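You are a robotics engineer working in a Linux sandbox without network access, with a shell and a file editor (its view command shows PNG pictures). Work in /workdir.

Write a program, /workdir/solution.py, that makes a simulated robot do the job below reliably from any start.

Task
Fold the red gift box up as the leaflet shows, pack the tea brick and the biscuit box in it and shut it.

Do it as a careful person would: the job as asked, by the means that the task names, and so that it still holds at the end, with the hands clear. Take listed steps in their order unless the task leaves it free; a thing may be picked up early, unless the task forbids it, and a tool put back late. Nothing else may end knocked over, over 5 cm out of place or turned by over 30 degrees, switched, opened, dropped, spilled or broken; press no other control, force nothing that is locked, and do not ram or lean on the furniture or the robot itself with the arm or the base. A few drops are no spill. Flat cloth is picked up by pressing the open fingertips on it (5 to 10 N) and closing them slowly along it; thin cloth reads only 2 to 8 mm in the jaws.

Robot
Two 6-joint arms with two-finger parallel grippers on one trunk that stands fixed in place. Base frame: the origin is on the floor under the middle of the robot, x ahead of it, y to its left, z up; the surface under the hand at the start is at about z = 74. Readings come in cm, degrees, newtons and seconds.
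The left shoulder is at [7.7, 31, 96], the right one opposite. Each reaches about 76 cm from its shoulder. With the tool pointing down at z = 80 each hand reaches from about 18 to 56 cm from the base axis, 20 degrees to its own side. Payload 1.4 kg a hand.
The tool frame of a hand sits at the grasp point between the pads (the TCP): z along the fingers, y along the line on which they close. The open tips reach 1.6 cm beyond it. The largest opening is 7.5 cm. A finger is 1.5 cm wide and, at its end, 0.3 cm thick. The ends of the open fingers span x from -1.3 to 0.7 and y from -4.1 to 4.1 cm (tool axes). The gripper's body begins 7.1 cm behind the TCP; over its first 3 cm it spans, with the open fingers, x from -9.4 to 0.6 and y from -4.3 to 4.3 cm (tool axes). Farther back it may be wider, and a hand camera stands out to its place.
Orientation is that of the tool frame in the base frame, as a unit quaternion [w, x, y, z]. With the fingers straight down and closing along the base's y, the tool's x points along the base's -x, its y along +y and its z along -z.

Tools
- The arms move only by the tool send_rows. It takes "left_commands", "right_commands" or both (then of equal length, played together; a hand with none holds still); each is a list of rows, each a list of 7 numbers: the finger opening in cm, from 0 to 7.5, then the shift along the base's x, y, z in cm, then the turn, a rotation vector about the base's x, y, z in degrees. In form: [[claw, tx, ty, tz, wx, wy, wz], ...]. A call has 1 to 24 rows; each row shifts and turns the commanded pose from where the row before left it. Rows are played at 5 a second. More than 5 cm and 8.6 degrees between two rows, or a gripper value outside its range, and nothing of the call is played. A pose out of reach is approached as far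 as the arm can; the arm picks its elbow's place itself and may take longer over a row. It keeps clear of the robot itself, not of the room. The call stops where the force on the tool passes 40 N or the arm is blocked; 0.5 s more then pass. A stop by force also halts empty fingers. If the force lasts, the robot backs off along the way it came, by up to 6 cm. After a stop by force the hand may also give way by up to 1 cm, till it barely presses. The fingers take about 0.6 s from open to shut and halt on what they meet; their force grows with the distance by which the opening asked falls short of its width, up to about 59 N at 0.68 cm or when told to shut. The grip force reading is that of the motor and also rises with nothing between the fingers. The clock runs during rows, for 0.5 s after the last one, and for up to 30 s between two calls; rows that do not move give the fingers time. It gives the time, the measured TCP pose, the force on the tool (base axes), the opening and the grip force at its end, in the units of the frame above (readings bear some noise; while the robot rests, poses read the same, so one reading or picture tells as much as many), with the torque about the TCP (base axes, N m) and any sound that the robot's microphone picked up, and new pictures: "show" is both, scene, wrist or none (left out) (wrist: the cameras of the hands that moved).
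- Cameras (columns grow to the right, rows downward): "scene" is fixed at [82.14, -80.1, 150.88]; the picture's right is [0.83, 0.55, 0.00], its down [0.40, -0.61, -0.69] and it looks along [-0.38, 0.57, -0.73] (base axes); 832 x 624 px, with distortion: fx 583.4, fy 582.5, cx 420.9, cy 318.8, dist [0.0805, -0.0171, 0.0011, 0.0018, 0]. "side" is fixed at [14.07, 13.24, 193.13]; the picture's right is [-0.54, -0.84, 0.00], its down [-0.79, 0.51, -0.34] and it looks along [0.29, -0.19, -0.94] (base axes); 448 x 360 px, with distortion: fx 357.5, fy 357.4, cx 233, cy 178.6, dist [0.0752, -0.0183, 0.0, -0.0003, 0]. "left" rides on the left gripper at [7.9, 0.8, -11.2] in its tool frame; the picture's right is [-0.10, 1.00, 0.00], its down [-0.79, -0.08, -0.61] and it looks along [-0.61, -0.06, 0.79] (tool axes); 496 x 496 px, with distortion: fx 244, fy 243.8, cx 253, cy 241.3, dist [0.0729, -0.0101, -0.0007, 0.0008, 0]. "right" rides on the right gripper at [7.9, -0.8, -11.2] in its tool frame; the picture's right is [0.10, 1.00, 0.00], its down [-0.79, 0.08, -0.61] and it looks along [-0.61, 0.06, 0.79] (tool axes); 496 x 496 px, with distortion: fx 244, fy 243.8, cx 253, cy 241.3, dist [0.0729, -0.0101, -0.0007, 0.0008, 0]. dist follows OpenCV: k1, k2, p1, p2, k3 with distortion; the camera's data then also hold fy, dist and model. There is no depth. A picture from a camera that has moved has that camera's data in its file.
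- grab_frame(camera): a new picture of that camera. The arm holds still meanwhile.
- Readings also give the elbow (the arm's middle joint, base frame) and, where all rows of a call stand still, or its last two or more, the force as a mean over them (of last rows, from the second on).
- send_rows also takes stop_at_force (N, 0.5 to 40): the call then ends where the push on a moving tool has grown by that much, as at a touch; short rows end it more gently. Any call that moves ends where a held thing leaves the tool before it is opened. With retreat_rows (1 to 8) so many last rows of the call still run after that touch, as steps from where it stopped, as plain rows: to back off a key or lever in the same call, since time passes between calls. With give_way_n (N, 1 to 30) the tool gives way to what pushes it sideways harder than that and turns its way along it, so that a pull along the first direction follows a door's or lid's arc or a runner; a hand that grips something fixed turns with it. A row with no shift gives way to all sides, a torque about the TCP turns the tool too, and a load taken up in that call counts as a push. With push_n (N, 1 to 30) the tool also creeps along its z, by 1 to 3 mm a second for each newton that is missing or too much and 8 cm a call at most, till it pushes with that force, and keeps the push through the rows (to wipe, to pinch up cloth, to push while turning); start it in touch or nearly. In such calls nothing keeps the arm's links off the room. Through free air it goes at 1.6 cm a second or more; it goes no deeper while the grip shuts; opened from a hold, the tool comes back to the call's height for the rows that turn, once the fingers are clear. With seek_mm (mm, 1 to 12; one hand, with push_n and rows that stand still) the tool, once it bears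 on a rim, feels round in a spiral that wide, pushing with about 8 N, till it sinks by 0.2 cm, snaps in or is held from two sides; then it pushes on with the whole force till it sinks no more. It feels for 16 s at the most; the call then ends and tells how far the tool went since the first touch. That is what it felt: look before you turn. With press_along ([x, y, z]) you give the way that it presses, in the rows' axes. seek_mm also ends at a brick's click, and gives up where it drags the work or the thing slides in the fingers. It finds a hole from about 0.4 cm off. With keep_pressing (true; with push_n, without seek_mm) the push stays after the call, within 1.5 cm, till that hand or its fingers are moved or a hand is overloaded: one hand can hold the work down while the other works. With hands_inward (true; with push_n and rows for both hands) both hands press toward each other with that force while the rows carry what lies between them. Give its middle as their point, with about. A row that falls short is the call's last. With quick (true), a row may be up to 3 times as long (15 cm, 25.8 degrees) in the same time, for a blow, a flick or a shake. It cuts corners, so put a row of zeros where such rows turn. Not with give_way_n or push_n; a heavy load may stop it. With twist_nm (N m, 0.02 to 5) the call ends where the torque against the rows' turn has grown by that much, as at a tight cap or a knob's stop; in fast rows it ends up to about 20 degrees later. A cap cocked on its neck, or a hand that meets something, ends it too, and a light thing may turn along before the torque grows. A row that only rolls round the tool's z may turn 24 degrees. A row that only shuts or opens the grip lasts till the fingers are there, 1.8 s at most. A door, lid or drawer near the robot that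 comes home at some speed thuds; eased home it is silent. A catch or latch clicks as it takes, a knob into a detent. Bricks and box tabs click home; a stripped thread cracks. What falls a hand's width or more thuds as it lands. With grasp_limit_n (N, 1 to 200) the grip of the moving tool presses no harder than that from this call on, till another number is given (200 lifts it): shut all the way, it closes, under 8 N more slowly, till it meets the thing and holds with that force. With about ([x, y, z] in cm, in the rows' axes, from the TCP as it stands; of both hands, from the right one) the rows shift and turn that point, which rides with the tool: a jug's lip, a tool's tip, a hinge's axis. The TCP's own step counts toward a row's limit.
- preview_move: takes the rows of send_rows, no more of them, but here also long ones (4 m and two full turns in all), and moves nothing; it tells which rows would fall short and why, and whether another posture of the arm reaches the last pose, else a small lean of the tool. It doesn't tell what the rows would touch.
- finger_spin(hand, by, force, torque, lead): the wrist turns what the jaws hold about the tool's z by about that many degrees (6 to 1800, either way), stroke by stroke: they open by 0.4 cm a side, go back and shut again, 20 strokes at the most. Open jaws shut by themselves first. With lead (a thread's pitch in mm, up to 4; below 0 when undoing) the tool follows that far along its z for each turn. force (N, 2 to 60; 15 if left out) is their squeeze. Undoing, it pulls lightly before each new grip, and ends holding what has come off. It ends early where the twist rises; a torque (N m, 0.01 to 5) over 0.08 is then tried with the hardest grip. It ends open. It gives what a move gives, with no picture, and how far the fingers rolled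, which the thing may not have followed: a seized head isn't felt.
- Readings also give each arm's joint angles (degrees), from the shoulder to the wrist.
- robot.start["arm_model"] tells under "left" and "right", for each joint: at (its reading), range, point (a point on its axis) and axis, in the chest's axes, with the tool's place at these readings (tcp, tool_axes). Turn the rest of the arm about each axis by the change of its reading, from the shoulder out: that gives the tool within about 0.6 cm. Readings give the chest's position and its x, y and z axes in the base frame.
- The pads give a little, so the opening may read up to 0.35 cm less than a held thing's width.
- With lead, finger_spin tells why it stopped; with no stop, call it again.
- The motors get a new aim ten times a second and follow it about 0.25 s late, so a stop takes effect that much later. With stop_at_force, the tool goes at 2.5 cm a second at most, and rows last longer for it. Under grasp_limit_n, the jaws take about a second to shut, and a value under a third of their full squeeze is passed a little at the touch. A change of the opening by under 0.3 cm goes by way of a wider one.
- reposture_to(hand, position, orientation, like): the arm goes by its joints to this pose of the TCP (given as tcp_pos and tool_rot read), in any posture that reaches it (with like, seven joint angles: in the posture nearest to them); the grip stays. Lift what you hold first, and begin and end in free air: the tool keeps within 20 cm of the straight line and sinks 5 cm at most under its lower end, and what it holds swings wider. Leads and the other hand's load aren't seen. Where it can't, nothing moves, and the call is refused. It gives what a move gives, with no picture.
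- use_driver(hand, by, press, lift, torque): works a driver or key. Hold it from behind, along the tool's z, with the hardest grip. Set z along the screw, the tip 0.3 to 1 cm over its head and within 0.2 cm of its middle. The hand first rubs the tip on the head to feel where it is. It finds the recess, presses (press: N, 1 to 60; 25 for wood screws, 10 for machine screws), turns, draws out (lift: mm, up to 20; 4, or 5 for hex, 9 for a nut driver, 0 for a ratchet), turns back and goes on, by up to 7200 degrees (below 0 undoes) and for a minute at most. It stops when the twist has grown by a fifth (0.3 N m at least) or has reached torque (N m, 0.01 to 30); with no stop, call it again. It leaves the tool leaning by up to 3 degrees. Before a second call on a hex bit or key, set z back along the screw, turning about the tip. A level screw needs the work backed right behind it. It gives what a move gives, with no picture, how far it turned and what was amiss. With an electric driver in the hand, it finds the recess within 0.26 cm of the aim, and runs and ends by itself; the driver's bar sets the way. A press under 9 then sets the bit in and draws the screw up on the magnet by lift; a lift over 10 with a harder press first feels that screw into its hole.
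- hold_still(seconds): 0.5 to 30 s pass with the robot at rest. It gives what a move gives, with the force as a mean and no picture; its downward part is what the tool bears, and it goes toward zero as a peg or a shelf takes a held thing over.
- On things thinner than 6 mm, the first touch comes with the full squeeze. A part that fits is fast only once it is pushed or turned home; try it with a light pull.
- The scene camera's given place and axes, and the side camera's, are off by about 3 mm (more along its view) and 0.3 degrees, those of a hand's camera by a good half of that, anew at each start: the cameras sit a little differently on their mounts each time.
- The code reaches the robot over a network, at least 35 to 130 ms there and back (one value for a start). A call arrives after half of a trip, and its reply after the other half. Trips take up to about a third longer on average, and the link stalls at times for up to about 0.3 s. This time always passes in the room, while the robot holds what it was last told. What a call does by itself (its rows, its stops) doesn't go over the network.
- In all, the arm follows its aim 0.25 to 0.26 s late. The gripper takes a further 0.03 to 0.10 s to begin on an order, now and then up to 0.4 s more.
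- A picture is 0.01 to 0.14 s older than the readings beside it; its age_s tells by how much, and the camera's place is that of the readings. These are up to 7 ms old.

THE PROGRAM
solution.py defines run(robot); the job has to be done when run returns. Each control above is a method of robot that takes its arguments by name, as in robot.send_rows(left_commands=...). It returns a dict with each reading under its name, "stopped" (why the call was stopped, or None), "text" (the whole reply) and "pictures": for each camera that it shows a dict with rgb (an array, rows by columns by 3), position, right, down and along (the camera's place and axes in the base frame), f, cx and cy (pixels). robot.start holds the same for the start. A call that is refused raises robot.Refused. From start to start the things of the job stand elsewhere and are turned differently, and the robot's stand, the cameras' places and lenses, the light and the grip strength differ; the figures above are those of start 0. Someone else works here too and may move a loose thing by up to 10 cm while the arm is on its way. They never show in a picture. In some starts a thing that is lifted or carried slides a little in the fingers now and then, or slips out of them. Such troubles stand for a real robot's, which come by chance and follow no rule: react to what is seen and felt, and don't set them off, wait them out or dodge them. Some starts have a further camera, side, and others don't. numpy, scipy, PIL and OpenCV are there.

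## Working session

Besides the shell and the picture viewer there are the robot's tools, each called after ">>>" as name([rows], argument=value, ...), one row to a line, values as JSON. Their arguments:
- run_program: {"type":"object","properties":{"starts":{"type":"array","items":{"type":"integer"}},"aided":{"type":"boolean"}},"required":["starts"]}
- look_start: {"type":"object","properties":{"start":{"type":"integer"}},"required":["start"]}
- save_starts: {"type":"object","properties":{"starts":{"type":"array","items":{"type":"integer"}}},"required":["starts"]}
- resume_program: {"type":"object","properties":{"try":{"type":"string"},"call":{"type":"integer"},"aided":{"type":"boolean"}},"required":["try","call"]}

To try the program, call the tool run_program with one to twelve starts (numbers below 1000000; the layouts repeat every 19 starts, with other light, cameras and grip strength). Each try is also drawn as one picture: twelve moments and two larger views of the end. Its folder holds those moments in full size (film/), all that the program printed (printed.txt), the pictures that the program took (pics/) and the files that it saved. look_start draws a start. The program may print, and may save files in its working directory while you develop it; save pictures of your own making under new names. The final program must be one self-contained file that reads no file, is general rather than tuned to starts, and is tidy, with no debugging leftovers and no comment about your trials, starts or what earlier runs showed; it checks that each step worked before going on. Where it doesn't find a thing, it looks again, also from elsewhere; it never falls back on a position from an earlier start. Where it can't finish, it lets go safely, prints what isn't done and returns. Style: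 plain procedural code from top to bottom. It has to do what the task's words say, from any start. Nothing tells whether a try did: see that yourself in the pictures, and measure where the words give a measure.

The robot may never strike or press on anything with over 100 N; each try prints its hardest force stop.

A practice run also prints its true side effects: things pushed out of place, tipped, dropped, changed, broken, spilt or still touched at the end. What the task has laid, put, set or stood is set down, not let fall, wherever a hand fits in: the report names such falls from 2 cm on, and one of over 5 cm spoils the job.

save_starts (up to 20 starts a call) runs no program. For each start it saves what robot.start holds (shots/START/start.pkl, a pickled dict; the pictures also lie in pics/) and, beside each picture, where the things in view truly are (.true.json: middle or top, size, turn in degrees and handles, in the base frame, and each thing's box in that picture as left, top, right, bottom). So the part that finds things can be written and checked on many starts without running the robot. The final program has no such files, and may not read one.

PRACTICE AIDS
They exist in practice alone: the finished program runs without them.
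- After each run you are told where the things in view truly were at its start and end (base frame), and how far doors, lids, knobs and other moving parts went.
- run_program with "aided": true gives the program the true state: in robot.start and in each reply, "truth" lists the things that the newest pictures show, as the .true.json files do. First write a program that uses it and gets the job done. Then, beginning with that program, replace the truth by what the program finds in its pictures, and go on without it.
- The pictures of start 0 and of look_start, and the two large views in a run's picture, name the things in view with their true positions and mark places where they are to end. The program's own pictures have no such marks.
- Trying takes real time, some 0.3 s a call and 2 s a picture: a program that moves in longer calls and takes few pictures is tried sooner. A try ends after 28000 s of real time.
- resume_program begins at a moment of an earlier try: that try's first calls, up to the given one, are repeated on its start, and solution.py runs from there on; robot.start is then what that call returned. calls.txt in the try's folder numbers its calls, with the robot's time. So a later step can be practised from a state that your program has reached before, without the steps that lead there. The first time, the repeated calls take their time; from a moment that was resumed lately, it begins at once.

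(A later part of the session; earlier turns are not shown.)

>>> run_program(starts=[67,62,77,78,83,84,85,86,87,88,89,90], aided=true)

```text
start 67: the program ran to its end; ended at 785 s after 380 calls; force stops 0; side effects: none; picture: runs/066_start67/film.png
truly, at the start (base frame, cm): red gift box middle [30.7, 0.0, 74.1], turned -64.0 degrees; tea brick middle [58.8, 24.4, 75.0], turned -6.0 degrees; red gift box inside top [31.1, 0.2, 74.3], turned -64.0 degrees; biscuit box middle [46.7, -33.5, 74.9], turned 134.0 degrees; red gift box left inner wall middle [22.0, 18.3, 74.1], turned to 0.0 degrees (shut 90.0, open 0.0); red gift box left wall top middle [23.5, 15.1, 74.1], turned to 0.0 degrees (shut 90.0, open 0.0); red gift box left back ear middle [33.6, 14.9, 74.1], turned to 0.0 degrees (shut 90.0, open 0.0); red gift box left lid wing middle [42.3, 17.9, 74.1], turned to 0.0 degrees (shut 90.0, open 0.0); red gift box right inner wall middle [39.4, -18.2, 74.1], turned to 0.0 degrees (shut 90.0, open 0.0); red gift box right front ear middle [27.8, -14.8, 74.1], turned to -0.0 degrees (shut 90.0, open 0.0); red gift box left outer wall middle [25.1, 11.8, 74.1], turned to -0.0 degrees (shut 90.0, open 0.0); red gift box right wall top middle [37.9, -15.0, 74.1], turned to 0.0 degrees (shut 90.0, open 0.0); red gift box right outer wall middle [36.4, -11.8, 74.1], turned to -0.0 degrees (shut 90.0, open 0.0)
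truly, at the end (base frame, cm): red gift box middle [37.7, 11.6, 74.1], turned -94.0 degrees; tea brick middle [38.9, 14.5, 75.3], turned -5.0 degrees; red gift box inside top [38.1, 11.6, 74.3], turned -94.0 degrees; biscuit box middle [37.9, 7.8, 75.2], turned 176.0 degrees; red gift box left wall top middle [38.4, 21.1, 80.7], turned to 87.5 degrees (shut 90.0, open 0.0); red gift box right wall top middle [37.0, 2.1, 80.7], turned to 83.6 degrees (shut 90.0, open 0.0); red gift box left front ear middle [35.1, 21.3, 77.3], turned to 89.5 degrees (shut 90.0, open 0.0); red gift box left outer wall middle [38.4, 21.4, 77.4], turned to 89.6 degrees (shut 90.0, open 0.0); red gift box left inner wall middle [38.3, 20.7, 77.5], turned to 91.9 degrees (shut 90.0, open 0.0); red gift box right outer wall middle [36.9, 1.8, 77.4], turned to 89.6 degrees (shut 90.0, open 0.0); red gift box left lid wing middle [39.0, 19.9, 78.0], turned to 97.5 degrees (shut 90.0, open 0.0); red gift box right front ear middle [33.7, 2.3, 77.3], turned to 89.5 degrees (shut 90.0, open 0.0); red gift box right inner wall middle [37.0, 2.5, 77.5], turned to 95.8 degrees (shut 90.0, open 0.0); red gift box right lid wing middle [37.8, 3.2, 78.0], turned to 97.6 degrees (shut 90.0, open 0.0); red gift box left back ear middle [41.9, 20.8, 77.5], turned to 89.5 degrees (shut 90.0, open 0.0); red gift box right back ear middle [40.5, 1.8, 77.5], turned to 89.5 degrees (shut 90.0, open 0.0)
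truly, parts that move: red gift box left inner wall turns from 90 (shut) to 0 (open) degrees: 0 at the start, 0 to 99.2 on the way, 91.9 at the end; red gift box left wall top turns from 90 (shut) to 0 (open) degrees: 0 at the start, 0 to 98.2 on the way, 87.5 at the end; red gift box left back ear turns from 90 (shut) to 0 (open) degrees: 0 at the start, 0 to 169.7 on the way, 89.5 at the end; red gift box left lid wing turns from 90 (shut) to 0 (open) degrees: 0 at the start, 0 to 172 on the way, 97.5 at the end; red gift box right inner wall turns from 90 (shut) to 0 (open) degrees: 0 at the start, -0.1 to 105.7 on the way, 95.8 at the end; red gift box right front ear turns from 90 (shut) to 0 (open) degrees: -0 at the start, -22.3 to 151.6 on the way, 89.5 at the end; red gift box left outer wall turns from 90 (shut) to 0 (open) degrees: -0 at the start, -0.1 to 90.4 on the way, 89.6 at the end; red gift box right wall top turns from 90 (shut) to 0 (open) degrees: 0 at the start, -0.1 to 97.2 on the way, 83.6 at the end
#380 The box is folded, packed and shut.

start 62: the program ran to its end; ended at 723 s after 347 calls; force stops 0; side effects: none; picture: runs/066_start62/film.png
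truly, at the start (base frame, cm): red gift box middle [37.8, -9.0, 74.1], turned -119.0 degrees; tea brick middle [53.1, 30.5, 75.0], turned 125.0 degrees; red gift box inside top [38.2, -9.2, 74.3], turned -119.0 degrees; biscuit box middle [53.8, -42.8, 74.9], turned -41.0 degrees; red gift box right outer wall middle [31.5, -20.5, 74.1], turned to -0.0 degrees (shut 90.0, open 0.0); red gift box right wall top middle [29.8, -23.7, 74.1], turned to 0.0 degrees (shut 90.0, open 0.0); red gift box right back ear middle [39.9, -24.0, 74.1], turned to 0.0 degrees (shut 90.0, open 0.0); red gift box right inner wall middle [28.1, -26.7, 74.1], turned to 0.0 degrees (shut 90.0, open 0.0); red gift box right front ear middle [24.1, -15.3, 74.1], turned to -0.0 degrees (shut 90.0, open 0.0); red gift box left front ear middle [35.7, 6.0, 74.1], turned to -0.0 degrees (shut 90.0, open 0.0); red gift box back wall middle [45.9, -13.4, 74.1], turned to -0.0 degrees (shut 90.0, open 0.0); red gift box front wall middle [29.8, -4.6, 74.1], turned to 0.0 degrees (shut 90.0, open 0.0); red gift box right lid wing middle [48.4, -27.5, 74.1], turned to 0.0 degrees (shut 90.0, open 0.0); red gift box left outer wall middle [44.1, 2.5, 74.1], turned to -0.0 degrees (shut 90.0, open 0.0); red gift box left wall top middle [45.8, 5.6, 74.1], turned to 0.0 degrees (shut 90.0, open 0.0); red gift box left inner wall middle [47.5, 8.7, 74.1], turned to 0.0 degrees (shut 90.0, open 0.0)
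truly, at the end (base frame, cm): red gift box middle [37.0, 11.4, 74.1], turned -96.0 degrees; tea brick middle [38.5, 14.5, 75.3], turned 174.0 degrees; red gift box inside top [37.4, 11.4, 74.3], turned -96.0 degrees; biscuit box middle [37.0, 7.8, 75.2], turned -7.0 degrees; red gift box left wall top middle [38.0, 20.9, 80.7], turned to 90.1 degrees (shut 90.0, open 0.0); red gift box right wall top middle [35.9, 1.9, 80.7], turned to 90.2 degrees (shut 90.0, open 0.0); red gift box left front ear middle [34.7, 21.2, 77.3], turned to 89.5 degrees (shut 90.0, open 0.0); red gift box left outer wall middle [38.1, 21.2, 77.4], turned to 89.6 degrees (shut 90.0, open 0.0); red gift box left inner wall middle [38.0, 20.5, 77.5], turned to 89.3 degrees (shut 90.0, open 0.0); red gift box right outer wall middle [35.9, 1.6, 77.4], turned to 89.6 degrees (shut 90.0, open 0.0); red gift box left lid wing middle [38.7, 19.7, 78.0], turned to 97.5 degrees (shut 90.0, open 0.0); red gift box right inner wall middle [36.0, 2.3, 77.4], turned to 89.2 degrees (shut 90.0, open 0.0); red gift box right back ear middle [39.5, 1.6, 77.5], turned to 89.5 degrees (shut 90.0, open 0.0); red gift box right lid wing middle [36.9, 3.0, 78.0], turned to 97.7 degrees (shut 90.0, open 0.0); red gift box right front ear middle [32.6, 2.3, 77.3], turned to 89.5 degrees (shut 90.0, open 0.0); red gift box left back ear middle [41.6, 20.5, 77.5], turned to 89.5 degrees (shut 90.0, open 0.0)
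truly, parts that move: red gift box right outer wall turns from 90 (shut) to 0 (open) degrees: -0 at the start, -0.1 to 90.7 on the way, 89.6 at the end; red gift box right wall top turns from 90 (shut) to 0 (open) degrees: 0 at the start, 0 to 99.2 on the way, 90.2 at the end; red gift box right back ear turns from 90 (shut) to 0 (open) degrees: 0 at the start, 0 to 169.1 on the way, 89.5 at the end; red gift box right inner wall turns from 90 (shut) to 0 (open) degrees: 0 at the start, 0 to 107.3 on the way, 89.2 at the end; red gift box right front ear turns from 90 (shut) to 0 (open) degrees: -0 at the start, -24.3 to 152.4 on the way, 89.5 at the end; red gift box left front ear turns from 90 (shut) to 0 (open) degrees: -0 at the start, -24.3 to 153.4 on the way, 89.5 at the end; red gift box back wall turns from 90 (shut) to 0 (open) degrees: -0 at the start, -1.9 to 92.3 on the way, 84.4 at the end; red gift box front wall turns from 90 (shut) to 0 (open) degrees: 0 at the start, 0 to 145.2 on the way, 88.6 at the end
#347 The box is folded, packed and shut.

start 77: the program ran to its end; ended at 745 s after 357 calls; force stops 0; side effects: none; picture: runs/066_start77/film.png
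truly, at the start (base frame, cm): red gift box middle [42.6, 9.1, 74.1], turned -63.0 degrees; tea brick middle [56.5, 37.4, 75.0], turned 28.0 degrees; red gift box inside top [43.0, 9.3, 74.3], turned -63.0 degrees; biscuit box middle [34.8, -24.4, 74.9], turned 43.0 degrees; red gift box right front ear middle [40.0, -5.8, 74.1], turned to -0.0 degrees (shut 90.0, open 0.0); red gift box front wall middle [34.5, 5.0, 74.1], turned to 0.0 degrees (shut 90.0, open 0.0); red gift box right outer wall middle [48.5, -2.6, 74.1], turned to -0.0 degrees (shut 90.0, open 0.0); red gift box right wall top middle [50.1, -5.8, 74.1], turned to 0.0 degrees (shut 90.0, open 0.0); red gift box right inner wall middle [51.7, -9.0, 74.1], turned to 0.0 degrees (shut 90.0, open 0.0); red gift box left front ear middle [29.1, 15.8, 74.1], turned to -0.0 degrees (shut 90.0, open 0.0); red gift box right back ear middle [56.1, 2.3, 74.1], turned to 0.0 degrees (shut 90.0, open 0.0); red gift box back wall middle [50.8, 13.2, 74.1], turned to -0.0 degrees (shut 90.0, open 0.0); red gift box left outer wall middle [36.7, 20.8, 74.1], turned to -0.0 degrees (shut 90.0, open 0.0); red gift box left inner wall middle [33.5, 27.1, 74.1], turned to 0.0 degrees (shut 90.0, open 0.0); red gift box left wall top middle [35.1, 24.0, 74.1], turned to 0.0 degrees (shut 90.0, open 0.0); red gift box left back ear middle [45.2, 24.0, 74.1], turned to 0.0 degrees (shut 90.0, open 0.0)
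truly, at the end (base frame, cm): red gift box middle [37.4, 12.0, 74.1], turned -95.0 degrees; tea brick middle [38.9, 15.2, 75.3], turned -6.0 degrees; red gift box inside top [37.8, 12.0, 74.3], turned -95.0 degrees; biscuit box middle [37.5, 8.3, 75.2], turned -5.0 degrees; red gift box right wall top middle [36.5, 2.5, 80.6], turned to 90.5 degrees (shut 90.0, open 0.0); red gift box left wall top middle [38.3, 21.5, 80.7], turned to 89.1 degrees (shut 90.0, open 0.0); red gift box left front ear middle [35.0, 21.8, 77.3], turned to 89.5 degrees (shut 90.0, open 0.0); red gift box right outer wall middle [36.5, 2.2, 77.4], turned to 89.6 degrees (shut 90.0, open 0.0); red gift box left outer wall middle [38.3, 21.8, 77.4], turned to 89.6 degrees (shut 90.0, open 0.0); red gift box right inner wall middle [36.6, 2.9, 77.4], turned to 88.9 degrees (shut 90.0, open 0.0); red gift box left inner wall middle [38.3, 21.1, 77.5], turned to 90.3 degrees (shut 90.0, open 0.0); red gift box right front ear middle [33.2, 2.9, 77.3], turned to 89.5 degrees (shut 90.0, open 0.0); red gift box right back ear middle [40.1, 2.2, 77.5], turned to 89.5 degrees (shut 90.0, open 0.0); red gift box right lid wing middle [37.5, 3.6, 78.0], turned to 97.6 degrees (shut 90.0, open 0.0); red gift box left lid wing middle [39.0, 20.3, 78.0], turned to 97.7 degrees (shut 90.0, open 0.0); red gift box left back ear middle [41.9, 21.1, 77.5], turned to 89.5 degrees (shut 90.0, open 0.0)
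truly, parts that move: red gift box right front ear turns from 90 (shut) to 0 (open) degrees: -0 at the start, -21.8 to 151.8 on the way, 89.5 at the end; red gift box front wall turns from 90 (shut) to 0 (open) degrees: 0 at the start, 0 to 144.3 on the way, 89 at the end; red gift box right outer wall turns from 90 (shut) to 0 (open) degrees: -0 at the start, -0.1 to 91.6 on the way, 89.6 at the end; red gift box right wall top turns from 90 (shut) to 0 (open) degrees: 0 at the start, -0.1 to 99 on the way, 90.5 at the end; red gift box right inner wall turns from 90 (shut) to 0 (open) degrees: 0 at the start, -0.1 to 104.3 on the way, 88.9 at the end; red gift box left front ear turns from 90 (shut) to 0 (open) degrees: -0 at the start, -21.8 to 153.5 on the way, 89.5 at the end; red gift box right back ear turns from 90 (shut) to 0 (open) degrees: 0 at the start, -0.1 to 172 on the way, 89.5 at the end; red gift box back wall turns from 90 (shut) to 0 (open) degrees: -0 at the start, -0.1 to 92.3 on the way, 84.4 at the end
#357 The box is folded, packed and shut.

start 78: the program ran to its end; ended at 431 s after 216 calls; force stops 0; side effects: none; picture: runs/066_start78/film.png
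truly, at the start (base frame, cm): red gift box middle [28.6, -1.9, 74.1], turned -98.0 degrees; tea brick middle [54.2, 25.2, 75.0], turned 13.0 degrees; red gift box inside top [29.0, -1.9, 74.3], turned -98.0 degrees; biscuit box middle [41.6, -28.9, 74.9], turned -167.0 degrees; red gift box left outer wall middle [30.5, 11.1, 74.1], turned to -0.0 degrees (shut 90.0, open 0.0); red gift box left wall top middle [31.0, 14.6, 74.1], turned to 0.0 degrees (shut 90.0, open 0.0); red gift box left back ear middle [39.3, 8.8, 74.1], turned to 0.0 degrees (shut 90.0, open 0.0); red gift box left inner wall middle [31.5, 18.1, 74.1], turned to 0.0 degrees (shut 90.0, open 0.0); red gift box left front ear middle [21.4, 11.4, 74.1], turned to -0.0 degrees (shut 90.0, open 0.0); red gift box back wall middle [37.7, -3.2, 74.1], turned to -0.0 degrees (shut 90.0, open 0.0); red gift box front wall middle [19.6, -0.6, 74.1], turned to 0.0 degrees (shut 90.0, open 0.0); red gift box left lid wing middle [48.2, 6.5, 74.1], turned to 0.0 degrees (shut 90.0, open 0.0); red gift box lid middle [46.6, -4.5, 74.1], turned to -0.0 degrees (shut 90.0, open 0.0); red gift box right outer wall middle [26.8, -14.8, 74.1], turned to -0.0 degrees (shut 90.0, open 0.0); red gift box right back ear middle [35.8, -15.2, 74.1], turned to 0.0 degrees (shut 90.0, open 0.0); red gift box right front ear middle [18.0, -12.6, 74.1], turned to -0.0 degrees (shut 90.0, open 0.0)
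truly, at the end (base frame, cm): red gift box middle [39.2, 8.8, 75.7], turned -89.0 degrees; tea brick middle [46.0, 47.9, 75.0], turned 0.0 degrees; red gift box inside top [39.6, 8.8, 75.7], turned -89.0 degrees; biscuit box middle [45.6, -42.1, 74.9], turned -179.0 degrees; red gift box left inner wall middle [39.2, 28.9, 76.5], turned to 10.6 degrees (shut 90.0, open 0.0); red gift box right inner wall middle [39.7, -11.3, 76.6], turned to 10.8 degrees (shut 90.0, open 0.0); red gift box right front ear middle [36.7, -1.3, 79.9], turned to 76.5 degrees (shut 90.0, open 0.0); red gift box left front ear middle [36.5, 18.3, 79.9], turned to 90.0 degrees (shut 90.0, open 0.0); red gift box left wall top middle [39.0, 25.5, 75.7], turned to 4.3 degrees (shut 90.0, open 0.0); red gift box right wall top middle [39.5, -7.9, 75.7], turned to 4.6 degrees (shut 90.0, open 0.0); red gift box left outer wall middle [39.0, 21.9, 75.7], turned to 0.1 degrees (shut 90.0, open 0.0); red gift box right outer wall middle [39.4, -4.3, 75.7], turned to 0.0 degrees (shut 90.0, open 0.0); red gift box left back ear middle [47.9, 18.6, 76.8], turned to 85.6 degrees (shut 90.0, open 0.0); red gift box right back ear middle [48.1, -0.4, 76.8], turned to 91.9 degrees (shut 90.0, open 0.0); red gift box front wall middle [34.0, 8.8, 80.4], turned to 84.4 degrees (shut 90.0, open 0.0); red gift box left lid wing middle [57.1, 20.2, 74.2], turned to 0.4 degrees (shut 90.0, open 0.0)
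truly, parts that move: red gift box left outer wall turns from 90 (shut) to 0 (open) degrees: -0 at the start, -0.1 to 2.5 on the way, 0.1 at the end; red gift box left wall top turns from 90 (shut) to 0 (open) degrees: 0 at the start, 0 to 17.6 on the way, 4.3 at the end; red gift box left back ear turns from 90 (shut) to 0 (open) degrees: 0 at the start, 0 to 172 on the way, 85.6 at the end; red gift box left inner wall turns from 90 (shut) to 0 (open) degrees: 0 at the start, 0 to 30 on the way, 10.6 at the end; red gift box left front ear turns from 90 (shut) to 0 (open) degrees: -0 at the start, -27.9 to 152.6 on the way, 90 at the end; red gift box back wall turns from 90 (shut) to 0 (open) degrees: -0 at the start, -0.1 to 53.8 on the way, 15.5 at the end; red gift box front wall turns from 90 (shut) to 0 (open) degrees: 0 at the start, 0 to 147 on the way, 84.4 at the end; red gift box left lid wing turns from 90 (shut) to 0 (open) degrees: 0 at the start, 0 to 0.4 on the way, 0.4 at the end
#214 Stopped: the back does not stay folded. Not done: folding the walls and ears, rolling the side walls, packing the goods, shutting the lid.

start 83: the program ran to its end; ended at 740 s after 358 calls; force stops 0; side effects: none; picture: runs/066_start83/film.png
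truly, at the start (base frame, cm): red gift box middle [34.2, 6.2, 74.1], turned -68.0 degrees; tea brick middle [59.4, 36.2, 75.0], turned 136.0 degrees; red gift box inside top [34.6, 6.4, 74.3], turned -68.0 degrees; biscuit box middle [55.5, -12.6, 74.9], turned 76.0 degrees; red gift box left inner wall middle [26.6, 24.9, 74.1], turned to 0.0 degrees (shut 90.0, open 0.0); red gift box left wall top middle [27.9, 21.7, 74.1], turned to 0.0 degrees (shut 90.0, open 0.0); red gift box right inner wall middle [41.9, -12.5, 74.1], turned to 0.0 degrees (shut 90.0, open 0.0); red gift box left outer wall middle [29.3, 18.3, 74.1], turned to -0.0 degrees (shut 90.0, open 0.0); red gift box left back ear middle [38.0, 20.9, 74.1], turned to 0.0 degrees (shut 90.0, open 0.0); red gift box right wall top middle [40.5, -9.2, 74.1], turned to 0.0 degrees (shut 90.0, open 0.0); red gift box left lid wing middle [46.9, 23.4, 74.1], turned to 0.0 degrees (shut 90.0, open 0.0); red gift box left front ear middle [21.3, 14.0, 74.1], turned to -0.0 degrees (shut 90.0, open 0.0); red gift box right front ear middle [30.5, -8.4, 74.1], turned to -0.0 degrees (shut 90.0, open 0.0); leaflet middle [71.9, -21.9, 87.3], turned -93.0 degrees
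truly, at the end (base frame, cm): red gift box middle [37.2, 11.6, 74.1], turned -94.0 degrees; tea brick middle [38.6, 14.6, 75.3], turned 175.0 degrees; red gift box inside top [37.6, 11.6, 74.3], turned -94.0 degrees; biscuit box middle [37.4, 7.9, 75.2], turned -5.0 degrees; red gift box left wall top middle [37.9, 21.1, 80.7], turned to 87.7 degrees (shut 90.0, open 0.0); red gift box right wall top middle [36.4, 2.1, 80.7], turned to 87.2 degrees (shut 90.0, open 0.0); red gift box left front ear middle [34.6, 21.4, 77.3], turned to 89.5 degrees (shut 90.0, open 0.0); red gift box left outer wall middle [37.9, 21.5, 77.4], turned to 89.6 degrees (shut 90.0, open 0.0); red gift box left inner wall middle [37.9, 20.7, 77.5], turned to 91.6 degrees (shut 90.0, open 0.0); red gift box right outer wall middle [36.4, 1.8, 77.4], turned to 89.6 degrees (shut 90.0, open 0.0); red gift box left lid wing middle [38.6, 19.9, 78.0], turned to 97.5 degrees (shut 90.0, open 0.0); red gift box right front ear middle [33.1, 2.4, 77.3], turned to 89.5 degrees (shut 90.0, open 0.0); red gift box right inner wall middle [36.5, 2.5, 77.5], turned to 92.1 degrees (shut 90.0, open 0.0); red gift box right lid wing middle [37.3, 3.2, 78.0], turned to 97.4 degrees (shut 90.0, open 0.0); red gift box left back ear middle [41.4, 20.8, 77.5], turned to 89.5 degrees (shut 90.0, open 0.0); red gift box right back ear middle [40.0, 1.9, 77.5], turned to 89.5 degrees (shut 90.0, open 0.0)
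truly, parts that move: red gift box left inner wall turns from 90 (shut) to 0 (open) degrees: 0 at the start, 0 to 99.4 on the way, 91.6 at the end; red gift box left wall top turns from 90 (shut) to 0 (open) degrees: 0 at the start, 0 to 98.7 on the way, 87.7 at the end; red gift box right inner wall turns from 90 (shut) to 0 (open) degrees: 0 at the start, 0 to 110.3 on the way, 92.1 at the end; red gift box left outer wall turns from 90 (shut) to 0 (open) degrees: -0 at the start, -0.1 to 90.4 on the way, 89.6 at the end; red gift box left back ear turns from 90 (shut) to 0 (open) degrees: 0 at the start, -0.1 to 170.7 on the way, 89.5 at the end; red gift box right wall top turns from 90 (shut) to 0 (open) degrees: 0 at the start, 0 to 98.3 on the way, 87.2 at the end; red gift box left lid wing turns from 90 (shut) to 0 (open) degrees: 0 at the start, -0.2 to 172 on the way, 97.5 at the end; red gift box left front ear turns from 90 (shut) to 0 (open) degrees: -0 at the start, -20.7 to 153.2 on the way, 89.5 at the end
#358 The box is folded, packed and shut.

start 84: the program ran to its end; ended at 733 s after 357 calls; force stops 0; side effects: none; picture: runs/066_start84/film.png
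truly, at the start (base frame, cm): red gift box middle [43.5, 3.4, 74.1], turned -102.0 degrees; tea brick middle [53.3, 38.9, 75.0], turned 51.0 degrees; red gift box inside top [43.9, 3.3, 74.3], turned -102.0 degrees; biscuit box middle [63.0, -24.3, 74.9], turned -179.0 degrees; red gift box right inner wall middle [39.4, -16.4, 74.1], turned to 0.0 degrees (shut 90.0, open 0.0); red gift box right wall top middle [40.1, -13.0, 74.1], turned to 0.0 degrees (shut 90.0, open 0.0); red gift box left front ear middle [37.1, 17.1, 74.1], turned to -0.0 degrees (shut 90.0, open 0.0); red gift box left inner wall middle [47.6, 23.1, 74.1], turned to 0.0 degrees (shut 90.0, open 0.0); red gift box right outer wall middle [40.8, -9.5, 74.1], turned to -0.0 degrees (shut 90.0, open 0.0); red gift box right front ear middle [32.2, -6.7, 74.1], turned to -0.0 degrees (shut 90.0, open 0.0)
truly, at the end (base frame, cm): red gift box middle [37.7, 11.1, 74.1], turned -94.0 degrees; tea brick middle [39.1, 14.1, 75.3], turned -3.0 degrees; red gift box inside top [38.1, 11.1, 74.3], turned -94.0 degrees; biscuit box middle [37.9, 7.1, 75.2], turned 176.0 degrees; red gift box left wall top middle [38.4, 20.6, 80.6], turned to 92.8 degrees (shut 90.0, open 0.0); red gift box right wall top middle [37.1, 1.6, 80.7], turned to 82.7 degrees (shut 90.0, open 0.0); red gift box left front ear middle [35.0, 20.8, 77.3], turned to 89.5 degrees (shut 90.0, open 0.0); red gift box left outer wall middle [38.4, 20.9, 77.4], turned to 89.6 degrees (shut 90.0, open 0.0); red gift box right outer wall middle [37.1, 1.3, 77.4], turned to 89.6 degrees (shut 90.0, open 0.0); red gift box left inner wall middle [38.3, 20.2, 77.4], turned to 86.5 degrees (shut 90.0, open 0.0); red gift box left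 lid wing middle [38.9, 19.4, 78.0], turned to 97.7 degrees (shut 90.0, open 0.0); red gift box right inner wall middle [37.1, 2.0, 77.5], turned to 96.6 degrees (shut 90.0, open 0.0); red gift box right front ear middle [33.8, 1.8, 77.3], turned to 89.5 degrees (shut 90.0, open 0.0); red gift box right lid wing middle [37.8, 2.7, 78.0], turned to 97.7 degrees (shut 90.0, open 0.0); red gift box right back ear middle [40.6, 1.4, 77.4], turned to 89.5 degrees (shut 90.0, open 0.0); red gift box left back ear middle [41.8, 20.3, 77.4], turned to 89.5 degrees (shut 90.0, open 0.0)
truly, parts that move: red gift box right inner wall turns from 90 (shut) to 0 (open) degrees: 0 at the start, 0 to 108.7 on the way, 96.6 at the end; red gift box right wall top turns from 90 (shut) to 0 (open) degrees: 0 at the start, 0 to 99.4 on the way, 82.7 at the end; red gift box left front ear turns from 90 (shut) to 0 (open) degrees: -0 at the start, -27.3 to 153.6 on the way, 89.5 at the end; red gift box left inner wall turns from 90 (shut) to 0 (open) degrees: 0 at the start, 0 to 106.9 on the way, 86.5 at the end; red gift box right outer wall turns from 90 (shut) to 0 (open) degrees: -0 at the start, -0.1 to 90.5 on the way, 89.6 at the end; red gift box right front ear turns from 90 (shut) to 0 (open) degrees: -0 at the start, -27.3 to 152.5 on the way, 89.5 at the end; red gift box left wall top turns from 90 (shut) to 0 (open) degrees: 0 at the start, 0 to 99.5 on the way, 92.8 at the end; red gift box left outer wall turns from 90 (shut) to 0 (open) degrees: -0 at the start, -0.1 to 90.4 on the way, 89.6 at the end
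#357 The box is folded, packed and shut.

start 85: the program ran to its end; ended at 865 s after 422 calls; force stops 2, the hardest at 40 N; side effects: none; picture: runs/066_start85/film.png
truly, at the start (base frame, cm): red gift box middle [32.7, 11.3, 74.1], turned -129.0 degrees; tea brick middle [54.3, 36.8, 75.0], turned 102.0 degrees; red gift box inside top [33.0, 11.1, 74.3], turned -129.0 degrees; biscuit box middle [33.3, -18.0, 74.9], turned -103.0 degrees; red gift box left front ear middle [33.3, 26.4, 74.1], turned to -0.0 degrees (shut 90.0, open 0.0); red gift box right outer wall middle [24.5, 1.1, 74.1], turned to -0.0 degrees (shut 90.0, open 0.0); red gift box right wall top middle [22.2, -1.7, 74.1], turned to 0.0 degrees (shut 90.0, open 0.0); red gift box right back ear middle [32.1, -3.8, 74.1], turned to 0.0 degrees (shut 90.0, open 0.0); red gift box right inner wall middle [20.0, -4.4, 74.1], turned to 0.0 degrees (shut 90.0, open 0.0); red gift box left wall top middle [43.2, 24.3, 74.1], turned to 0.0 degrees (shut 90.0, open 0.0); red gift box left outer wall middle [40.9, 21.5, 74.1], turned to -0.0 degrees (shut 90.0, open 0.0); red gift box left inner wall middle [45.4, 27.0, 74.1], turned to 0.0 degrees (shut 90.0, open 0.0); red gift box right front ear middle [18.0, 7.5, 74.1], turned to -0.0 degrees (shut 90.0, open 0.0); red gift box back wall middle [39.8, 5.6, 74.1], turned to -0.0 degrees (shut 90.0, open 0.0); red gift box right lid wing middle [39.9, -8.8, 74.1], turned to 0.0 degrees (shut 90.0, open 0.0); red gift box front wall middle [25.6, 17.0, 74.1], turned to 0.0 degrees (shut 90.0, open 0.0)
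truly, at the end (base frame, cm): red gift box middle [37.7, 11.9, 74.1], turned -94.0 degrees; tea brick middle [38.9, 15.2, 75.3], turned 177.0 degrees; red gift box inside top [38.1, 11.8, 74.3], turned -94.0 degrees; biscuit box middle [37.9, 7.8, 75.2], turned 177.0 degrees; red gift box left wall top middle [38.4, 21.4, 80.7], turned to 83.5 degrees (shut 90.0, open 0.0); red gift box right wall top middle [37.1, 2.4, 80.7], turned to 83.0 degrees (shut 90.0, open 0.0); red gift box left front ear middle [35.0, 21.6, 77.4], turned to 89.5 degrees (shut 90.0, open 0.0); red gift box left outer wall middle [38.4, 21.7, 77.4], turned to 89.6 degrees (shut 90.0, open 0.0); red gift box left inner wall middle [38.4, 21.0, 77.5], turned to 95.9 degrees (shut 90.0, open 0.0); red gift box right outer wall middle [37.1, 2.0, 77.4], turned to 89.6 degrees (shut 90.0, open 0.0); red gift box left lid wing middle [39.2, 20.1, 78.0], turned to 97.8 degrees (shut 90.0, open 0.0); red gift box right front ear middle [33.7, 2.6, 77.4], turned to 89.5 degrees (shut 90.0, open 0.0); red gift box right inner wall middle [37.1, 2.7, 77.5], turned to 96.3 degrees (shut 90.0, open 0.0); red gift box right lid wing middle [38.1, 3.5, 78.0], turned to 98.4 degrees (shut 90.0, open 0.0); red gift box left back ear middle [42.0, 21.1, 77.5], turned to 89.5 degrees (shut 90.0, open 0.0); red gift box lid middle [38.6, 11.8, 80.4], turned to 98.4 degrees (shut 90.0, open 0.0)
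truly, parts that move: red gift box left front ear turns from 90 (shut) to 0 (open) degrees: -0 at the start, -28.5 to 153.2 on the way, 89.5 at the end; red gift box right outer wall turns from 90 (shut) to 0 (open) degrees: -0 at the start, -0.1 to 90.9 on the way, 89.6 at the end; red gift box right wall top turns from 90 (shut) to 0 (open) degrees: 0 at the start, 0 to 99.4 on the way, 83 at the end; red gift box right back ear turns from 90 (shut) to 0 (open) degrees: 0 at the start, -0.5 to 172 on the way, 89.5 at the end; red gift box right inner wall turns from 90 (shut) to 0 (open) degrees: 0 at the start, 0 to 106.9 on the way, 96.3 at the end; red gift box left wall top turns from 90 (shut) to 0 (open) degrees: 0 at the start, -0.2 to 99.3 on the way, 83.5 at the end; red gift box left outer wall turns from 90 (shut) to 0 (open) degrees: -0 at the start, -0.1 to 90.4 on the way, 89.6 at the end; red gift box left inner wall turns from 90 (shut) to 0 (open) degrees: 0 at the start, -0.2 to 110.4 on the way, 95.9 at the end
#422 The box is folded, packed and shut.

start 86: the program ran to its end; ended at 738 s after 388 calls; force stops 1, the hardest at 40 N; side effects: none; picture: runs/066_start86/film.png
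truly, at the start (base frame, cm): red gift box middle [30.7, 0.0, 74.1], turned -64.0 degrees; tea brick middle [58.8, 24.4, 75.0], turned -6.0 degrees; red gift box inside top [31.1, 0.2, 74.3], turned -64.0 degrees; biscuit box middle [46.7, -33.4, 74.9], turned 134.0 degrees; red gift box left inner wall middle [22.0, 18.3, 74.1], turned to 0.0 degrees (shut 90.0, open 0.0); red gift box left wall top middle [23.5, 15.1, 74.1], turned to 0.0 degrees (shut 90.0, open 0.0); red gift box left back ear middle [33.6, 14.9, 74.1], turned to 0.0 degrees (shut 90.0, open 0.0); red gift box left lid wing middle [42.3, 17.9, 74.1], turned to 0.0 degrees (shut 90.0, open 0.0); red gift box left outer wall middle [25.1, 11.9, 74.1], turned to -0.0 degrees (shut 90.0, open 0.0); red gift box right inner wall middle [39.5, -18.2, 74.1], turned to 0.0 degrees (shut 90.0, open 0.0); red gift box right front ear middle [27.8, -14.8, 74.1], turned to -0.0 degrees (shut 90.0, open 0.0); red gift box right wall top middle [37.9, -15.0, 74.1], turned to 0.0 degrees (shut 90.0, open 0.0); red gift box left front ear middle [17.3, 7.1, 74.1], turned to -0.0 degrees (shut 90.0, open 0.0)
truly, at the end (base frame, cm): red gift box middle [36.4, 12.2, 77.1], turned -91.0 degrees; tea brick middle [46.5, 46.6, 75.0], turned -1.0 degrees; red gift box inside top [36.8, 12.2, 77.0], turned -91.0 degrees; biscuit box middle [45.1, -42.8, 74.9], turned 180.0 degrees; red gift box left wall top middle [39.1, 26.7, 81.3], turned to 32.5 degrees (shut 90.0, open 0.0); red gift box left inner wall middle [40.1, 24.2, 83.1], turned to 69.5 degrees (shut 90.0, open 0.0); red gift box left front ear middle [35.3, 21.7, 81.5], turned to 88.8 degrees (shut 90.0, open 0.0); red gift box left outer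 wall middle [37.7, 24.3, 79.1], turned to 43.7 degrees (shut 90.0, open 0.0); red gift box right front ear middle [35.0, 2.7, 81.5], turned to 89.5 degrees (shut 90.0, open 0.0); red gift box right wall top middle [39.6, 2.6, 82.8], turned to 83.8 degrees (shut 90.0, open 0.0); red gift box right outer wall middle [37.9, 2.3, 79.9], turned to 89.6 degrees (shut 90.0, open 0.0); red gift box right inner wall middle [38.0, 3.0, 80.0], turned to 96.3 degrees (shut 90.0, open 0.0); red gift box left back ear middle [44.7, 21.4, 76.8], turned to 91.8 degrees (shut 90.0, open 0.0); red gift box front wall middle [32.9, 12.2, 82.9], turned to 89.9 degrees (shut 90.0, open 0.0); red gift box right back ear middle [44.5, 3.5, 76.6], turned to 111.2 degrees (shut 90.0, open 0.0); red gift box left lid wing middle [54.0, 23.0, 74.2], turned to 0.0 degrees (shut 90.0, open 0.0)
truly, parts that move: red gift box left inner wall turns from 90 (shut) to 0 (open) degrees: 0 at the start, 0 to 122.1 on the way, 69.5 at the end; red gift box left wall top turns from 90 (shut) to 0 (open) degrees: 0 at the start, 0 to 60.7 on the way, 32.5 at the end; red gift box left back ear turns from 90 (shut) to 0 (open) degrees: 0 at the start, 0 to 171 on the way, 91.8 at the end; red gift box left lid wing turns from 90 (shut) to 0 (open) degrees: 0 at the start, 0 to 0.4 on the way, 0 at the end; red gift box left outer wall turns from 90 (shut) to 0 (open) degrees: -0 at the start, -0.4 to 92.1 on the way, 43.7 at the end; red gift box right inner wall turns from 90 (shut) to 0 (open) degrees: 0 at the start, 0 to 111.3 on the way, 96.3 at the end; red gift box right front ear turns from 90 (shut) to 0 (open) degrees: -0 at the start, -24.7 to 152.4 on the way, 89.5 at the end; red gift box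 right wall top turns from 90 (shut) to 0 (open) degrees: 0 at the start, 0 to 85.6 on the way, 83.8 at the end
#386 Stopped: the left side wall does not stay rolled in. Not done: rolling the side walls, packing the goods, shutting the lid.

start 87: the program ran to its end; ended at 775 s after 371 calls; force stops 0; side effects: none; picture: runs/066_start87/film.png
truly, at the start (base frame, cm): red gift box middle [37.1, 5.5, 74.1], turned -77.0 degrees; tea brick middle [39.8, 43.6, 75.0], turned 19.0 degrees; red gift box inside top [37.5, 5.6, 74.3], turned -77.0 degrees; biscuit box middle [48.0, -23.2, 74.9], turned -136.0 degrees; red gift box left inner wall middle [32.4, 25.1, 74.1], turned to 0.0 degrees (shut 90.0, open 0.0); red gift box right inner wall middle [41.7, -14.2, 74.1], turned to 0.0 degrees (shut 90.0, open 0.0); red gift box left wall top middle [33.2, 21.7, 74.1], turned to 0.0 degrees (shut 90.0, open 0.0); red gift box right wall top middle [40.9, -10.8, 74.1], turned to 0.0 degrees (shut 90.0, open 0.0); red gift box right front ear middle [31.1, -8.4, 74.1], turned to -0.0 degrees (shut 90.0, open 0.0); red gift box left outer wall middle [34.1, 18.2, 74.1], turned to -0.0 degrees (shut 90.0, open 0.0); red gift box right outer wall middle [40.1, -7.3, 74.1], turned to -0.0 degrees (shut 90.0, open 0.0); red gift box left front ear middle [25.5, 15.2, 74.1], turned to -0.0 degrees (shut 90.0, open 0.0); leaflet middle [70.4, -33.6, 87.3], turned -93.0 degrees; red gift box left back ear middle [43.1, 19.4, 74.1], turned to 0.0 degrees (shut 90.0, open 0.0)
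truly, at the end (base frame, cm): red gift box middle [38.0, 11.7, 74.1], turned -95.0 degrees; tea brick middle [39.4, 14.9, 75.3], turned -5.0 degrees; red gift box inside top [38.4, 11.7, 74.3], turned -95.0 degrees; biscuit box middle [37.8, 8.0, 75.2], turned 175.0 degrees; red gift box right wall top middle [37.1, 2.2, 80.7], turned to 85.0 degrees (shut 90.0, open 0.0); red gift box left wall top middle [38.8, 21.2, 80.7], turned to 82.9 degrees (shut 90.0, open 0.0); red gift box left front ear middle [35.5, 21.5, 77.4], turned to 89.5 degrees (shut 90.0, open 0.0); red gift box right outer wall middle [37.1, 1.9, 77.4], turned to 89.6 degrees (shut 90.0, open 0.0); red gift box left outer wall middle [38.8, 21.5, 77.4], turned to 89.6 degrees (shut 90.0, open 0.0); red gift box right front ear middle [33.8, 2.6, 77.4], turned to 89.5 degrees (shut 90.0, open 0.0); red gift box right inner wall middle [37.1, 2.6, 77.5], turned to 94.3 degrees (shut 90.0, open 0.0); red gift box left inner wall middle [38.8, 20.8, 77.5], turned to 96.4 degrees (shut 90.0, open 0.0); red gift box right lid wing middle [38.1, 3.3, 78.0], turned to 97.8 degrees (shut 90.0, open 0.0); red gift box right back ear middle [40.7, 1.9, 77.5], turned to 89.7 degrees (shut 90.0, open 0.0); red gift box left lid wing middle [39.6, 20.0, 78.0], turned to 97.9 degrees (shut 90.0, open 0.0); red gift box left back ear middle [42.4, 20.9, 77.5], turned to 89.5 degrees (shut 90.0, open 0.0)
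truly, parts that move: red gift box left inner wall turns from 90 (shut) to 0 (open) degrees: 0 at the start, 0 to 110.3 on the way, 96.4 at the end; red gift box right inner wall turns from 90 (shut) to 0 (open) degrees: 0 at the start, 0 to 110.4 on the way, 94.3 at the end; red gift box left wall top turns from 90 (shut) to 0 (open) degrees: 0 at the start, 0 to 92.7 on the way, 82.9 at the end; red gift box right wall top turns from 90 (shut) to 0 (open) degrees: 0 at the start, 0 to 94.9 on the way, 85 at the end; red gift box right front ear turns from 90 (shut) to 0 (open) degrees: -0 at the start, -13 to 152.1 on the way, 89.5 at the end; red gift box left outer wall turns from 90 (shut) to 0 (open) degrees: -0 at the start, -0.6 to 90.4 on the way, 89.6 at the end; red gift box right outer wall turns from 90 (shut) to 0 (open) degrees: -0 at the start, -0.8 to 92.6 on the way, 89.6 at the end; red gift box left front ear turns from 90 (shut) to 0 (open) degrees: -0 at the start, -13 to 152.9 on the way, 89.5 at the end
#371 The box is folded, packed and shut.

start 88: the program ran to its end; ended at 726 s after 349 calls; force stops 0; side effects: none; picture: runs/066_start88/film.png
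truly, at the start (base frame, cm): red gift box middle [44.4, 0.3, 74.1], turned -83.0 degrees; tea brick middle [68.8, 19.1, 75.0], turned 165.0 degrees; red gift box inside top [44.8, 0.3, 74.3], turned -83.0 degrees; biscuit box middle [52.6, -33.0, 74.9], turned 148.0 degrees; red gift box left front ear middle [34.0, 11.2, 74.1], turned to -0.0 degrees (shut 90.0, open 0.0); red gift box left wall top middle [42.4, 16.8, 74.1], turned to 0.0 degrees (shut 90.0, open 0.0); red gift box left inner wall middle [42.0, 20.3, 74.1], turned to 0.0 degrees (shut 90.0, open 0.0); red gift box left outer wall middle [42.8, 13.3, 74.1], turned to -0.0 degrees (shut 90.0, open 0.0); red gift box left back ear middle [51.9, 13.4, 74.1], turned to 0.0 degrees (shut 90.0, open 0.0); red gift box front wall middle [35.4, -0.8, 74.1], turned to 0.0 degrees (shut 90.0, open 0.0); red gift box back wall middle [53.5, 1.4, 74.1], turned to -0.0 degrees (shut 90.0, open 0.0); red gift box left lid wing middle [61.2, 13.5, 74.1], turned to 0.0 degrees (shut 90.0, open 0.0); red gift box right front ear middle [36.9, -12.8, 74.1], turned to -0.0 degrees (shut 90.0, open 0.0); red gift box lid middle [62.4, 2.4, 74.1], turned to -0.0 degrees (shut 90.0, open 0.0); red gift box right outer wall middle [46.0, -12.7, 74.1], turned to -0.0 degrees (shut 90.0, open 0.0); red gift box right back ear middle [54.8, -10.7, 74.1], turned to 0.0 degrees (shut 90.0, open 0.0)
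truly, at the end (base frame, cm): red gift box middle [37.4, 11.0, 74.1], turned -95.0 degrees; tea brick middle [38.9, 13.9, 75.3], turned 176.0 degrees; red gift box inside top [37.8, 11.0, 74.3], turned -95.0 degrees; biscuit box middle [37.5, 7.3, 75.2], turned 176.0 degrees; red gift box left wall top middle [38.1, 20.5, 80.6], turned to 93.0 degrees (shut 90.0, open 0.0); red gift box right wall top middle [36.6, 1.6, 80.7], turned to 82.0 degrees (shut 90.0, open 0.0); red gift box left front ear middle [34.8, 20.8, 77.3], turned to 89.5 degrees (shut 90.0, open 0.0); red gift box left outer wall middle [38.2, 20.9, 77.4], turned to 89.6 degrees (shut 90.0, open 0.0); red gift box left inner wall middle [38.1, 20.2, 77.4], turned to 86.3 degrees (shut 90.0, open 0.0); red gift box left lid wing middle [38.7, 19.3, 78.0], turned to 97.6 degrees (shut 90.0, open 0.0); red gift box right outer wall middle [36.6, 1.2, 77.4], turned to 89.6 degrees (shut 90.0, open 0.0); red gift box right inner wall middle [36.7, 1.9, 77.5], turned to 97.3 degrees (shut 90.0, open 0.0); red gift box left back ear middle [41.6, 20.3, 77.5], turned to 89.5 degrees (shut 90.0, open 0.0); red gift box right front ear middle [33.3, 1.8, 77.3], turned to 89.5 degrees (shut 90.0, open 0.0); red gift box right lid wing middle [37.4, 2.6, 78.0], turned to 97.0 degrees (shut 90.0, open 0.0); red gift box right back ear middle [40.1, 1.3, 77.5], turned to 89.5 degrees (shut 90.0, open 0.0)
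truly, parts that move: red gift box left front ear turns from 90 (shut) to 0 (open) degrees: -0 at the start, -23.7 to 153.3 on the way, 89.5 at the end; red gift box left wall top turns from 90 (shut) to 0 (open) degrees: 0 at the start, 0 to 99.3 on the way, 93 at the end; red gift box left inner wall turns from 90 (shut) to 0 (open) degrees: 0 at the start, 0 to 106.9 on the way, 86.3 at the end; red gift box left outer wall turns from 90 (shut) to 0 (open) degrees: -0 at the start, -0.1 to 90.4 on the way, 89.6 at the end; red gift box left back ear turns from 90 (shut) to 0 (open) degrees: 0 at the start, 0 to 172 on the way, 89.5 at the end; red gift box front wall turns from 90 (shut) to 0 (open) degrees: 0 at the start, 0 to 145 on the way, 88.3 at the end; red gift box back wall turns from 90 (shut) to 0 (open) degrees: -0 at the start, -3.9 to 91.3 on the way, 85.7 at the end; red gift box left lid wing turns from 90 (shut) to 0 (open) degrees: 0 at the start, 0 to 172 on the way, 97.6 at the end
#349 The box is folded, packed and shut.

start 89: the program ran to its end; ended at 764 s after 367 calls; force stops 0; side effects: none; picture: runs/066_start89/film.png
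truly, at the start (base frame, cm): red gift box middle [36.5, 3.5, 74.1], turned -63.0 degrees; tea brick middle [64.1, 23.3, 75.0], turned 131.0 degrees; red gift box inside top [36.8, 3.7, 74.3], turned -63.0 degrees; biscuit box middle [43.3, -32.0, 74.9], turned 141.0 degrees; red gift box right front ear middle [33.9, -11.3, 74.1], turned to -0.0 degrees (shut 90.0, open 0.0); red gift box front wall middle [28.3, -0.6, 74.1], turned to 0.0 degrees (shut 90.0, open 0.0); red gift box right outer wall middle [42.4, -8.2, 74.1], turned to -0.0 degrees (shut 90.0, open 0.0); red gift box right wall top middle [44.0, -11.4, 74.1], turned to 0.0 degrees (shut 90.0, open 0.0); red gift box left front ear middle [22.9, 10.3, 74.1], turned to -0.0 degrees (shut 90.0, open 0.0); red gift box right inner wall middle [45.6, -14.5, 74.1], turned to 0.0 degrees (shut 90.0, open 0.0); red gift box left outer wall middle [30.6, 15.2, 74.1], turned to -0.0 degrees (shut 90.0, open 0.0); red gift box right back ear middle [50.0, -3.2, 74.1], turned to 0.0 degrees (shut 90.0, open 0.0); red gift box back wall middle [44.6, 7.7, 74.1], turned to -0.0 degrees (shut 90.0, open 0.0); red gift box left inner wall middle [27.3, 21.6, 74.1], turned to 0.0 degrees (shut 90.0, open 0.0); red gift box left wall top middle [28.9, 18.4, 74.1], turned to 0.0 degrees (shut 90.0, open 0.0); red gift box left lid wing middle [47.7, 21.7, 74.1], turned to 0.0 degrees (shut 90.0, open 0.0)
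truly, at the end (base frame, cm): red gift box middle [38.8, 11.9, 74.1], turned -95.0 degrees; tea brick middle [39.9, 15.0, 75.3], turned 176.0 degrees; biscuit box middle [38.8, 8.1, 75.2], turned 177.0 degrees; red gift box left wall top middle [39.6, 21.4, 80.6], turned to 91.5 degrees (shut 90.0, open 0.0); red gift box right wall top middle [38.0, 2.4, 80.7], turned to 89.2 degrees (shut 90.0, open 0.0); red gift box left outer wall middle [39.7, 21.7, 77.4], turned to 89.6 degrees (shut 90.0, open 0.0); red gift box left inner wall middle [39.6, 21.0, 77.4], turned to 87.9 degrees (shut 90.0, open 0.0); red gift box right outer wall middle [38.0, 2.1, 77.4], turned to 89.6 degrees (shut 90.0, open 0.0); red gift box left lid wing middle [40.3, 20.2, 78.0], turned to 97.4 degrees (shut 90.0, open 0.0); red gift box right front ear middle [34.7, 2.7, 77.3], turned to 89.5 degrees (shut 90.0, open 0.0); red gift box right inner wall middle [38.1, 2.8, 77.5], turned to 90.2 degrees (shut 90.0, open 0.0); red gift box right lid wing middle [39.0, 3.5, 78.0], turned to 97.6 degrees (shut 90.0, open 0.0); red gift box right back ear middle [41.6, 2.1, 77.5], turned to 89.5 degrees (shut 90.0, open 0.0); red gift box left back ear middle [43.2, 21.1, 77.5], turned to 89.5 degrees (shut 90.0, open 0.0); red gift box lid middle [39.6, 11.9, 80.4], turned to 97.8 degrees (shut 90.0, open 0.0); red gift box front wall middle [32.9, 12.4, 77.4], turned to 88.8 degrees (shut 90.0, open 0.0)
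truly, parts that move: red gift box right front ear turns from 90 (shut) to 0 (open) degrees: -0 at the start, -21.5 to 152.8 on the way, 89.5 at the end; red gift box front wall turns from 90 (shut) to 0 (open) degrees: 0 at the start, 0 to 144.2 on the way, 88.8 at the end; red gift box right outer wall turns from 90 (shut) to 0 (open) degrees: -0 at the start, -0.1 to 92.4 on the way, 89.6 at the end; red gift box right wall top turns from 90 (shut) to 0 (open) degrees: 0 at the start, 0 to 98.4 on the way, 89.2 at the end; red gift box left front ear turns from 90 (shut) to 0 (open) degrees: -0 at the start, -21.5 to 153.2 on the way, 89.5 at the end; red gift box right inner wall turns from 90 (shut) to 0 (open) degrees: 0 at the start, 0 to 108 on the way, 90.2 at the end; red gift box left outer wall turns from 90 (shut) to 0 (open) degrees: -0 at the start, -0.1 to 90.4 on the way, 89.6 at the end; red gift box right back ear turns from 90 (shut) to 0 (open) degrees: 0 at the start, -0.1 to 172 on the way, 89.5 at the end
#367 The box is folded, packed and shut.

start 90: the program ran to its end; ended at 818 s after 397 calls; force stops 0; side effects: none; picture: runs/066_start90/film.png
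truly, at the start (base frame, cm): red gift box middle [40.0, 1.8, 74.1], turned -97.0 degrees; tea brick middle [53.2, 23.1, 75.0], turned -133.0 degrees; red gift box inside top [40.4, 1.7, 74.3], turned -97.0 degrees; biscuit box middle [48.5, -25.9, 74.9], turned 175.0 degrees; red gift box right front ear middle [29.7, -9.2, 74.1], turned to -0.0 degrees (shut 90.0, open 0.0); red gift box right outer wall middle [38.5, -11.2, 74.1], turned to -0.0 degrees (shut 90.0, open 0.0); red gift box right wall top middle [38.1, -14.8, 74.1], turned to 0.0 degrees (shut 90.0, open 0.0); red gift box right inner wall middle [37.7, -18.3, 74.1], turned to 0.0 degrees (shut 90.0, open 0.0); red gift box front wall middle [30.9, 2.8, 74.1], turned to 0.0 degrees (shut 90.0, open 0.0); red gift box right back ear middle [47.6, -11.3, 74.1], turned to 0.0 degrees (shut 90.0, open 0.0); red gift box back wall middle [49.1, 0.7, 74.1], turned to -0.0 degrees (shut 90.0, open 0.0); red gift box right lid wing middle [56.8, -11.3, 74.1], turned to 0.0 degrees (shut 90.0, open 0.0); red gift box left front ear middle [32.4, 14.8, 74.1], turned to -0.0 degrees (shut 90.0, open 0.0); red gift box left outer wall middle [41.5, 14.8, 74.1], turned to -0.0 degrees (shut 90.0, open 0.0); red gift box lid middle [58.0, -0.3, 74.1], turned to -0.0 degrees (shut 90.0, open 0.0); red gift box left back ear middle [50.4, 12.8, 74.1], turned to 0.0 degrees (shut 90.0, open 0.0)
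truly, at the end (base frame, cm): red gift box middle [38.3, 11.6, 74.1], turned -95.0 degrees; tea brick middle [39.7, 14.4, 75.3], turned 176.0 degrees; red gift box inside top [38.7, 11.6, 74.3], turned -95.0 degrees; biscuit box middle [38.5, 8.0, 75.2], turned 177.0 degrees; red gift box left wall top middle [39.1, 21.1, 80.6], turned to 92.6 degrees (shut 90.0, open 0.0); red gift box right wall top middle [37.6, 2.1, 80.7], turned to 82.1 degrees (shut 90.0, open 0.0); red gift box left front ear middle [35.8, 21.4, 77.3], turned to 89.5 degrees (shut 90.0, open 0.0); red gift box left outer wall middle [39.1, 21.4, 77.4], turned to 89.6 degrees (shut 90.0, open 0.0); red gift box right outer wall middle [37.5, 1.8, 77.4], turned to 89.6 degrees (shut 90.0, open 0.0); red gift box left inner wall middle [39.1, 20.7, 77.4], turned to 86.8 degrees (shut 90.0, open 0.0); red gift box left lid wing middle [39.5, 19.9, 78.0], turned to 97.7 degrees (shut 90.0, open 0.0); red gift box right front ear middle [34.3, 2.4, 77.3], turned to 89.5 degrees (shut 90.0, open 0.0); red gift box right inner wall middle [37.6, 2.5, 77.5], turned to 97.2 degrees (shut 90.0, open 0.0); red gift box right lid wing middle [38.1, 3.2, 78.0], turned to 97.8 degrees (shut 90.0, open 0.0); red gift box left back ear middle [42.5, 20.8, 77.4], turned to 89.5 degrees (shut 90.0, open 0.0); red gift box lid middle [38.8, 11.6, 80.4], turned to 94.6 degrees (shut 90.0, open 0.0)
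truly, parts that move: red gift box right front ear turns from 90 (shut) to 0 (open) degrees: -0 at the start, -24.6 to 152.4 on the way, 89.5 at the end; red gift box right outer wall turns from 90 (shut) to 0 (open) degrees: -0 at the start, -0.1 to 91 on the way, 89.6 at the end; red gift box right wall top turns from 90 (shut) to 0 (open) degrees: 0 at the start, 0 to 99 on the way, 82.1 at the end; red gift box right inner wall turns from 90 (shut) to 0 (open) degrees: 0 at the start, -0.1 to 110.5 on the way, 97.2 at the end; red gift box front wall turns from 90 (shut) to 0 (open) degrees: 0 at the start, 0 to 145.3 on the way, 89.4 at the end; red gift box right back ear turns from 90 (shut) to 0 (open) degrees: 0 at the start, -0.1 to 171.9 on the way, 89.5 at the end; red gift box back wall turns from 90 (shut) to 0 (open) degrees: -0 at the start, -0.6 to 92.3 on the way, 87.6 at the end; red gift box right lid wing turns from 90 (shut) to 0 (open) degrees: 0 at the start, 0 to 172 on the way, 97.8 at the end
#397 The box is folded, packed and shut.
```

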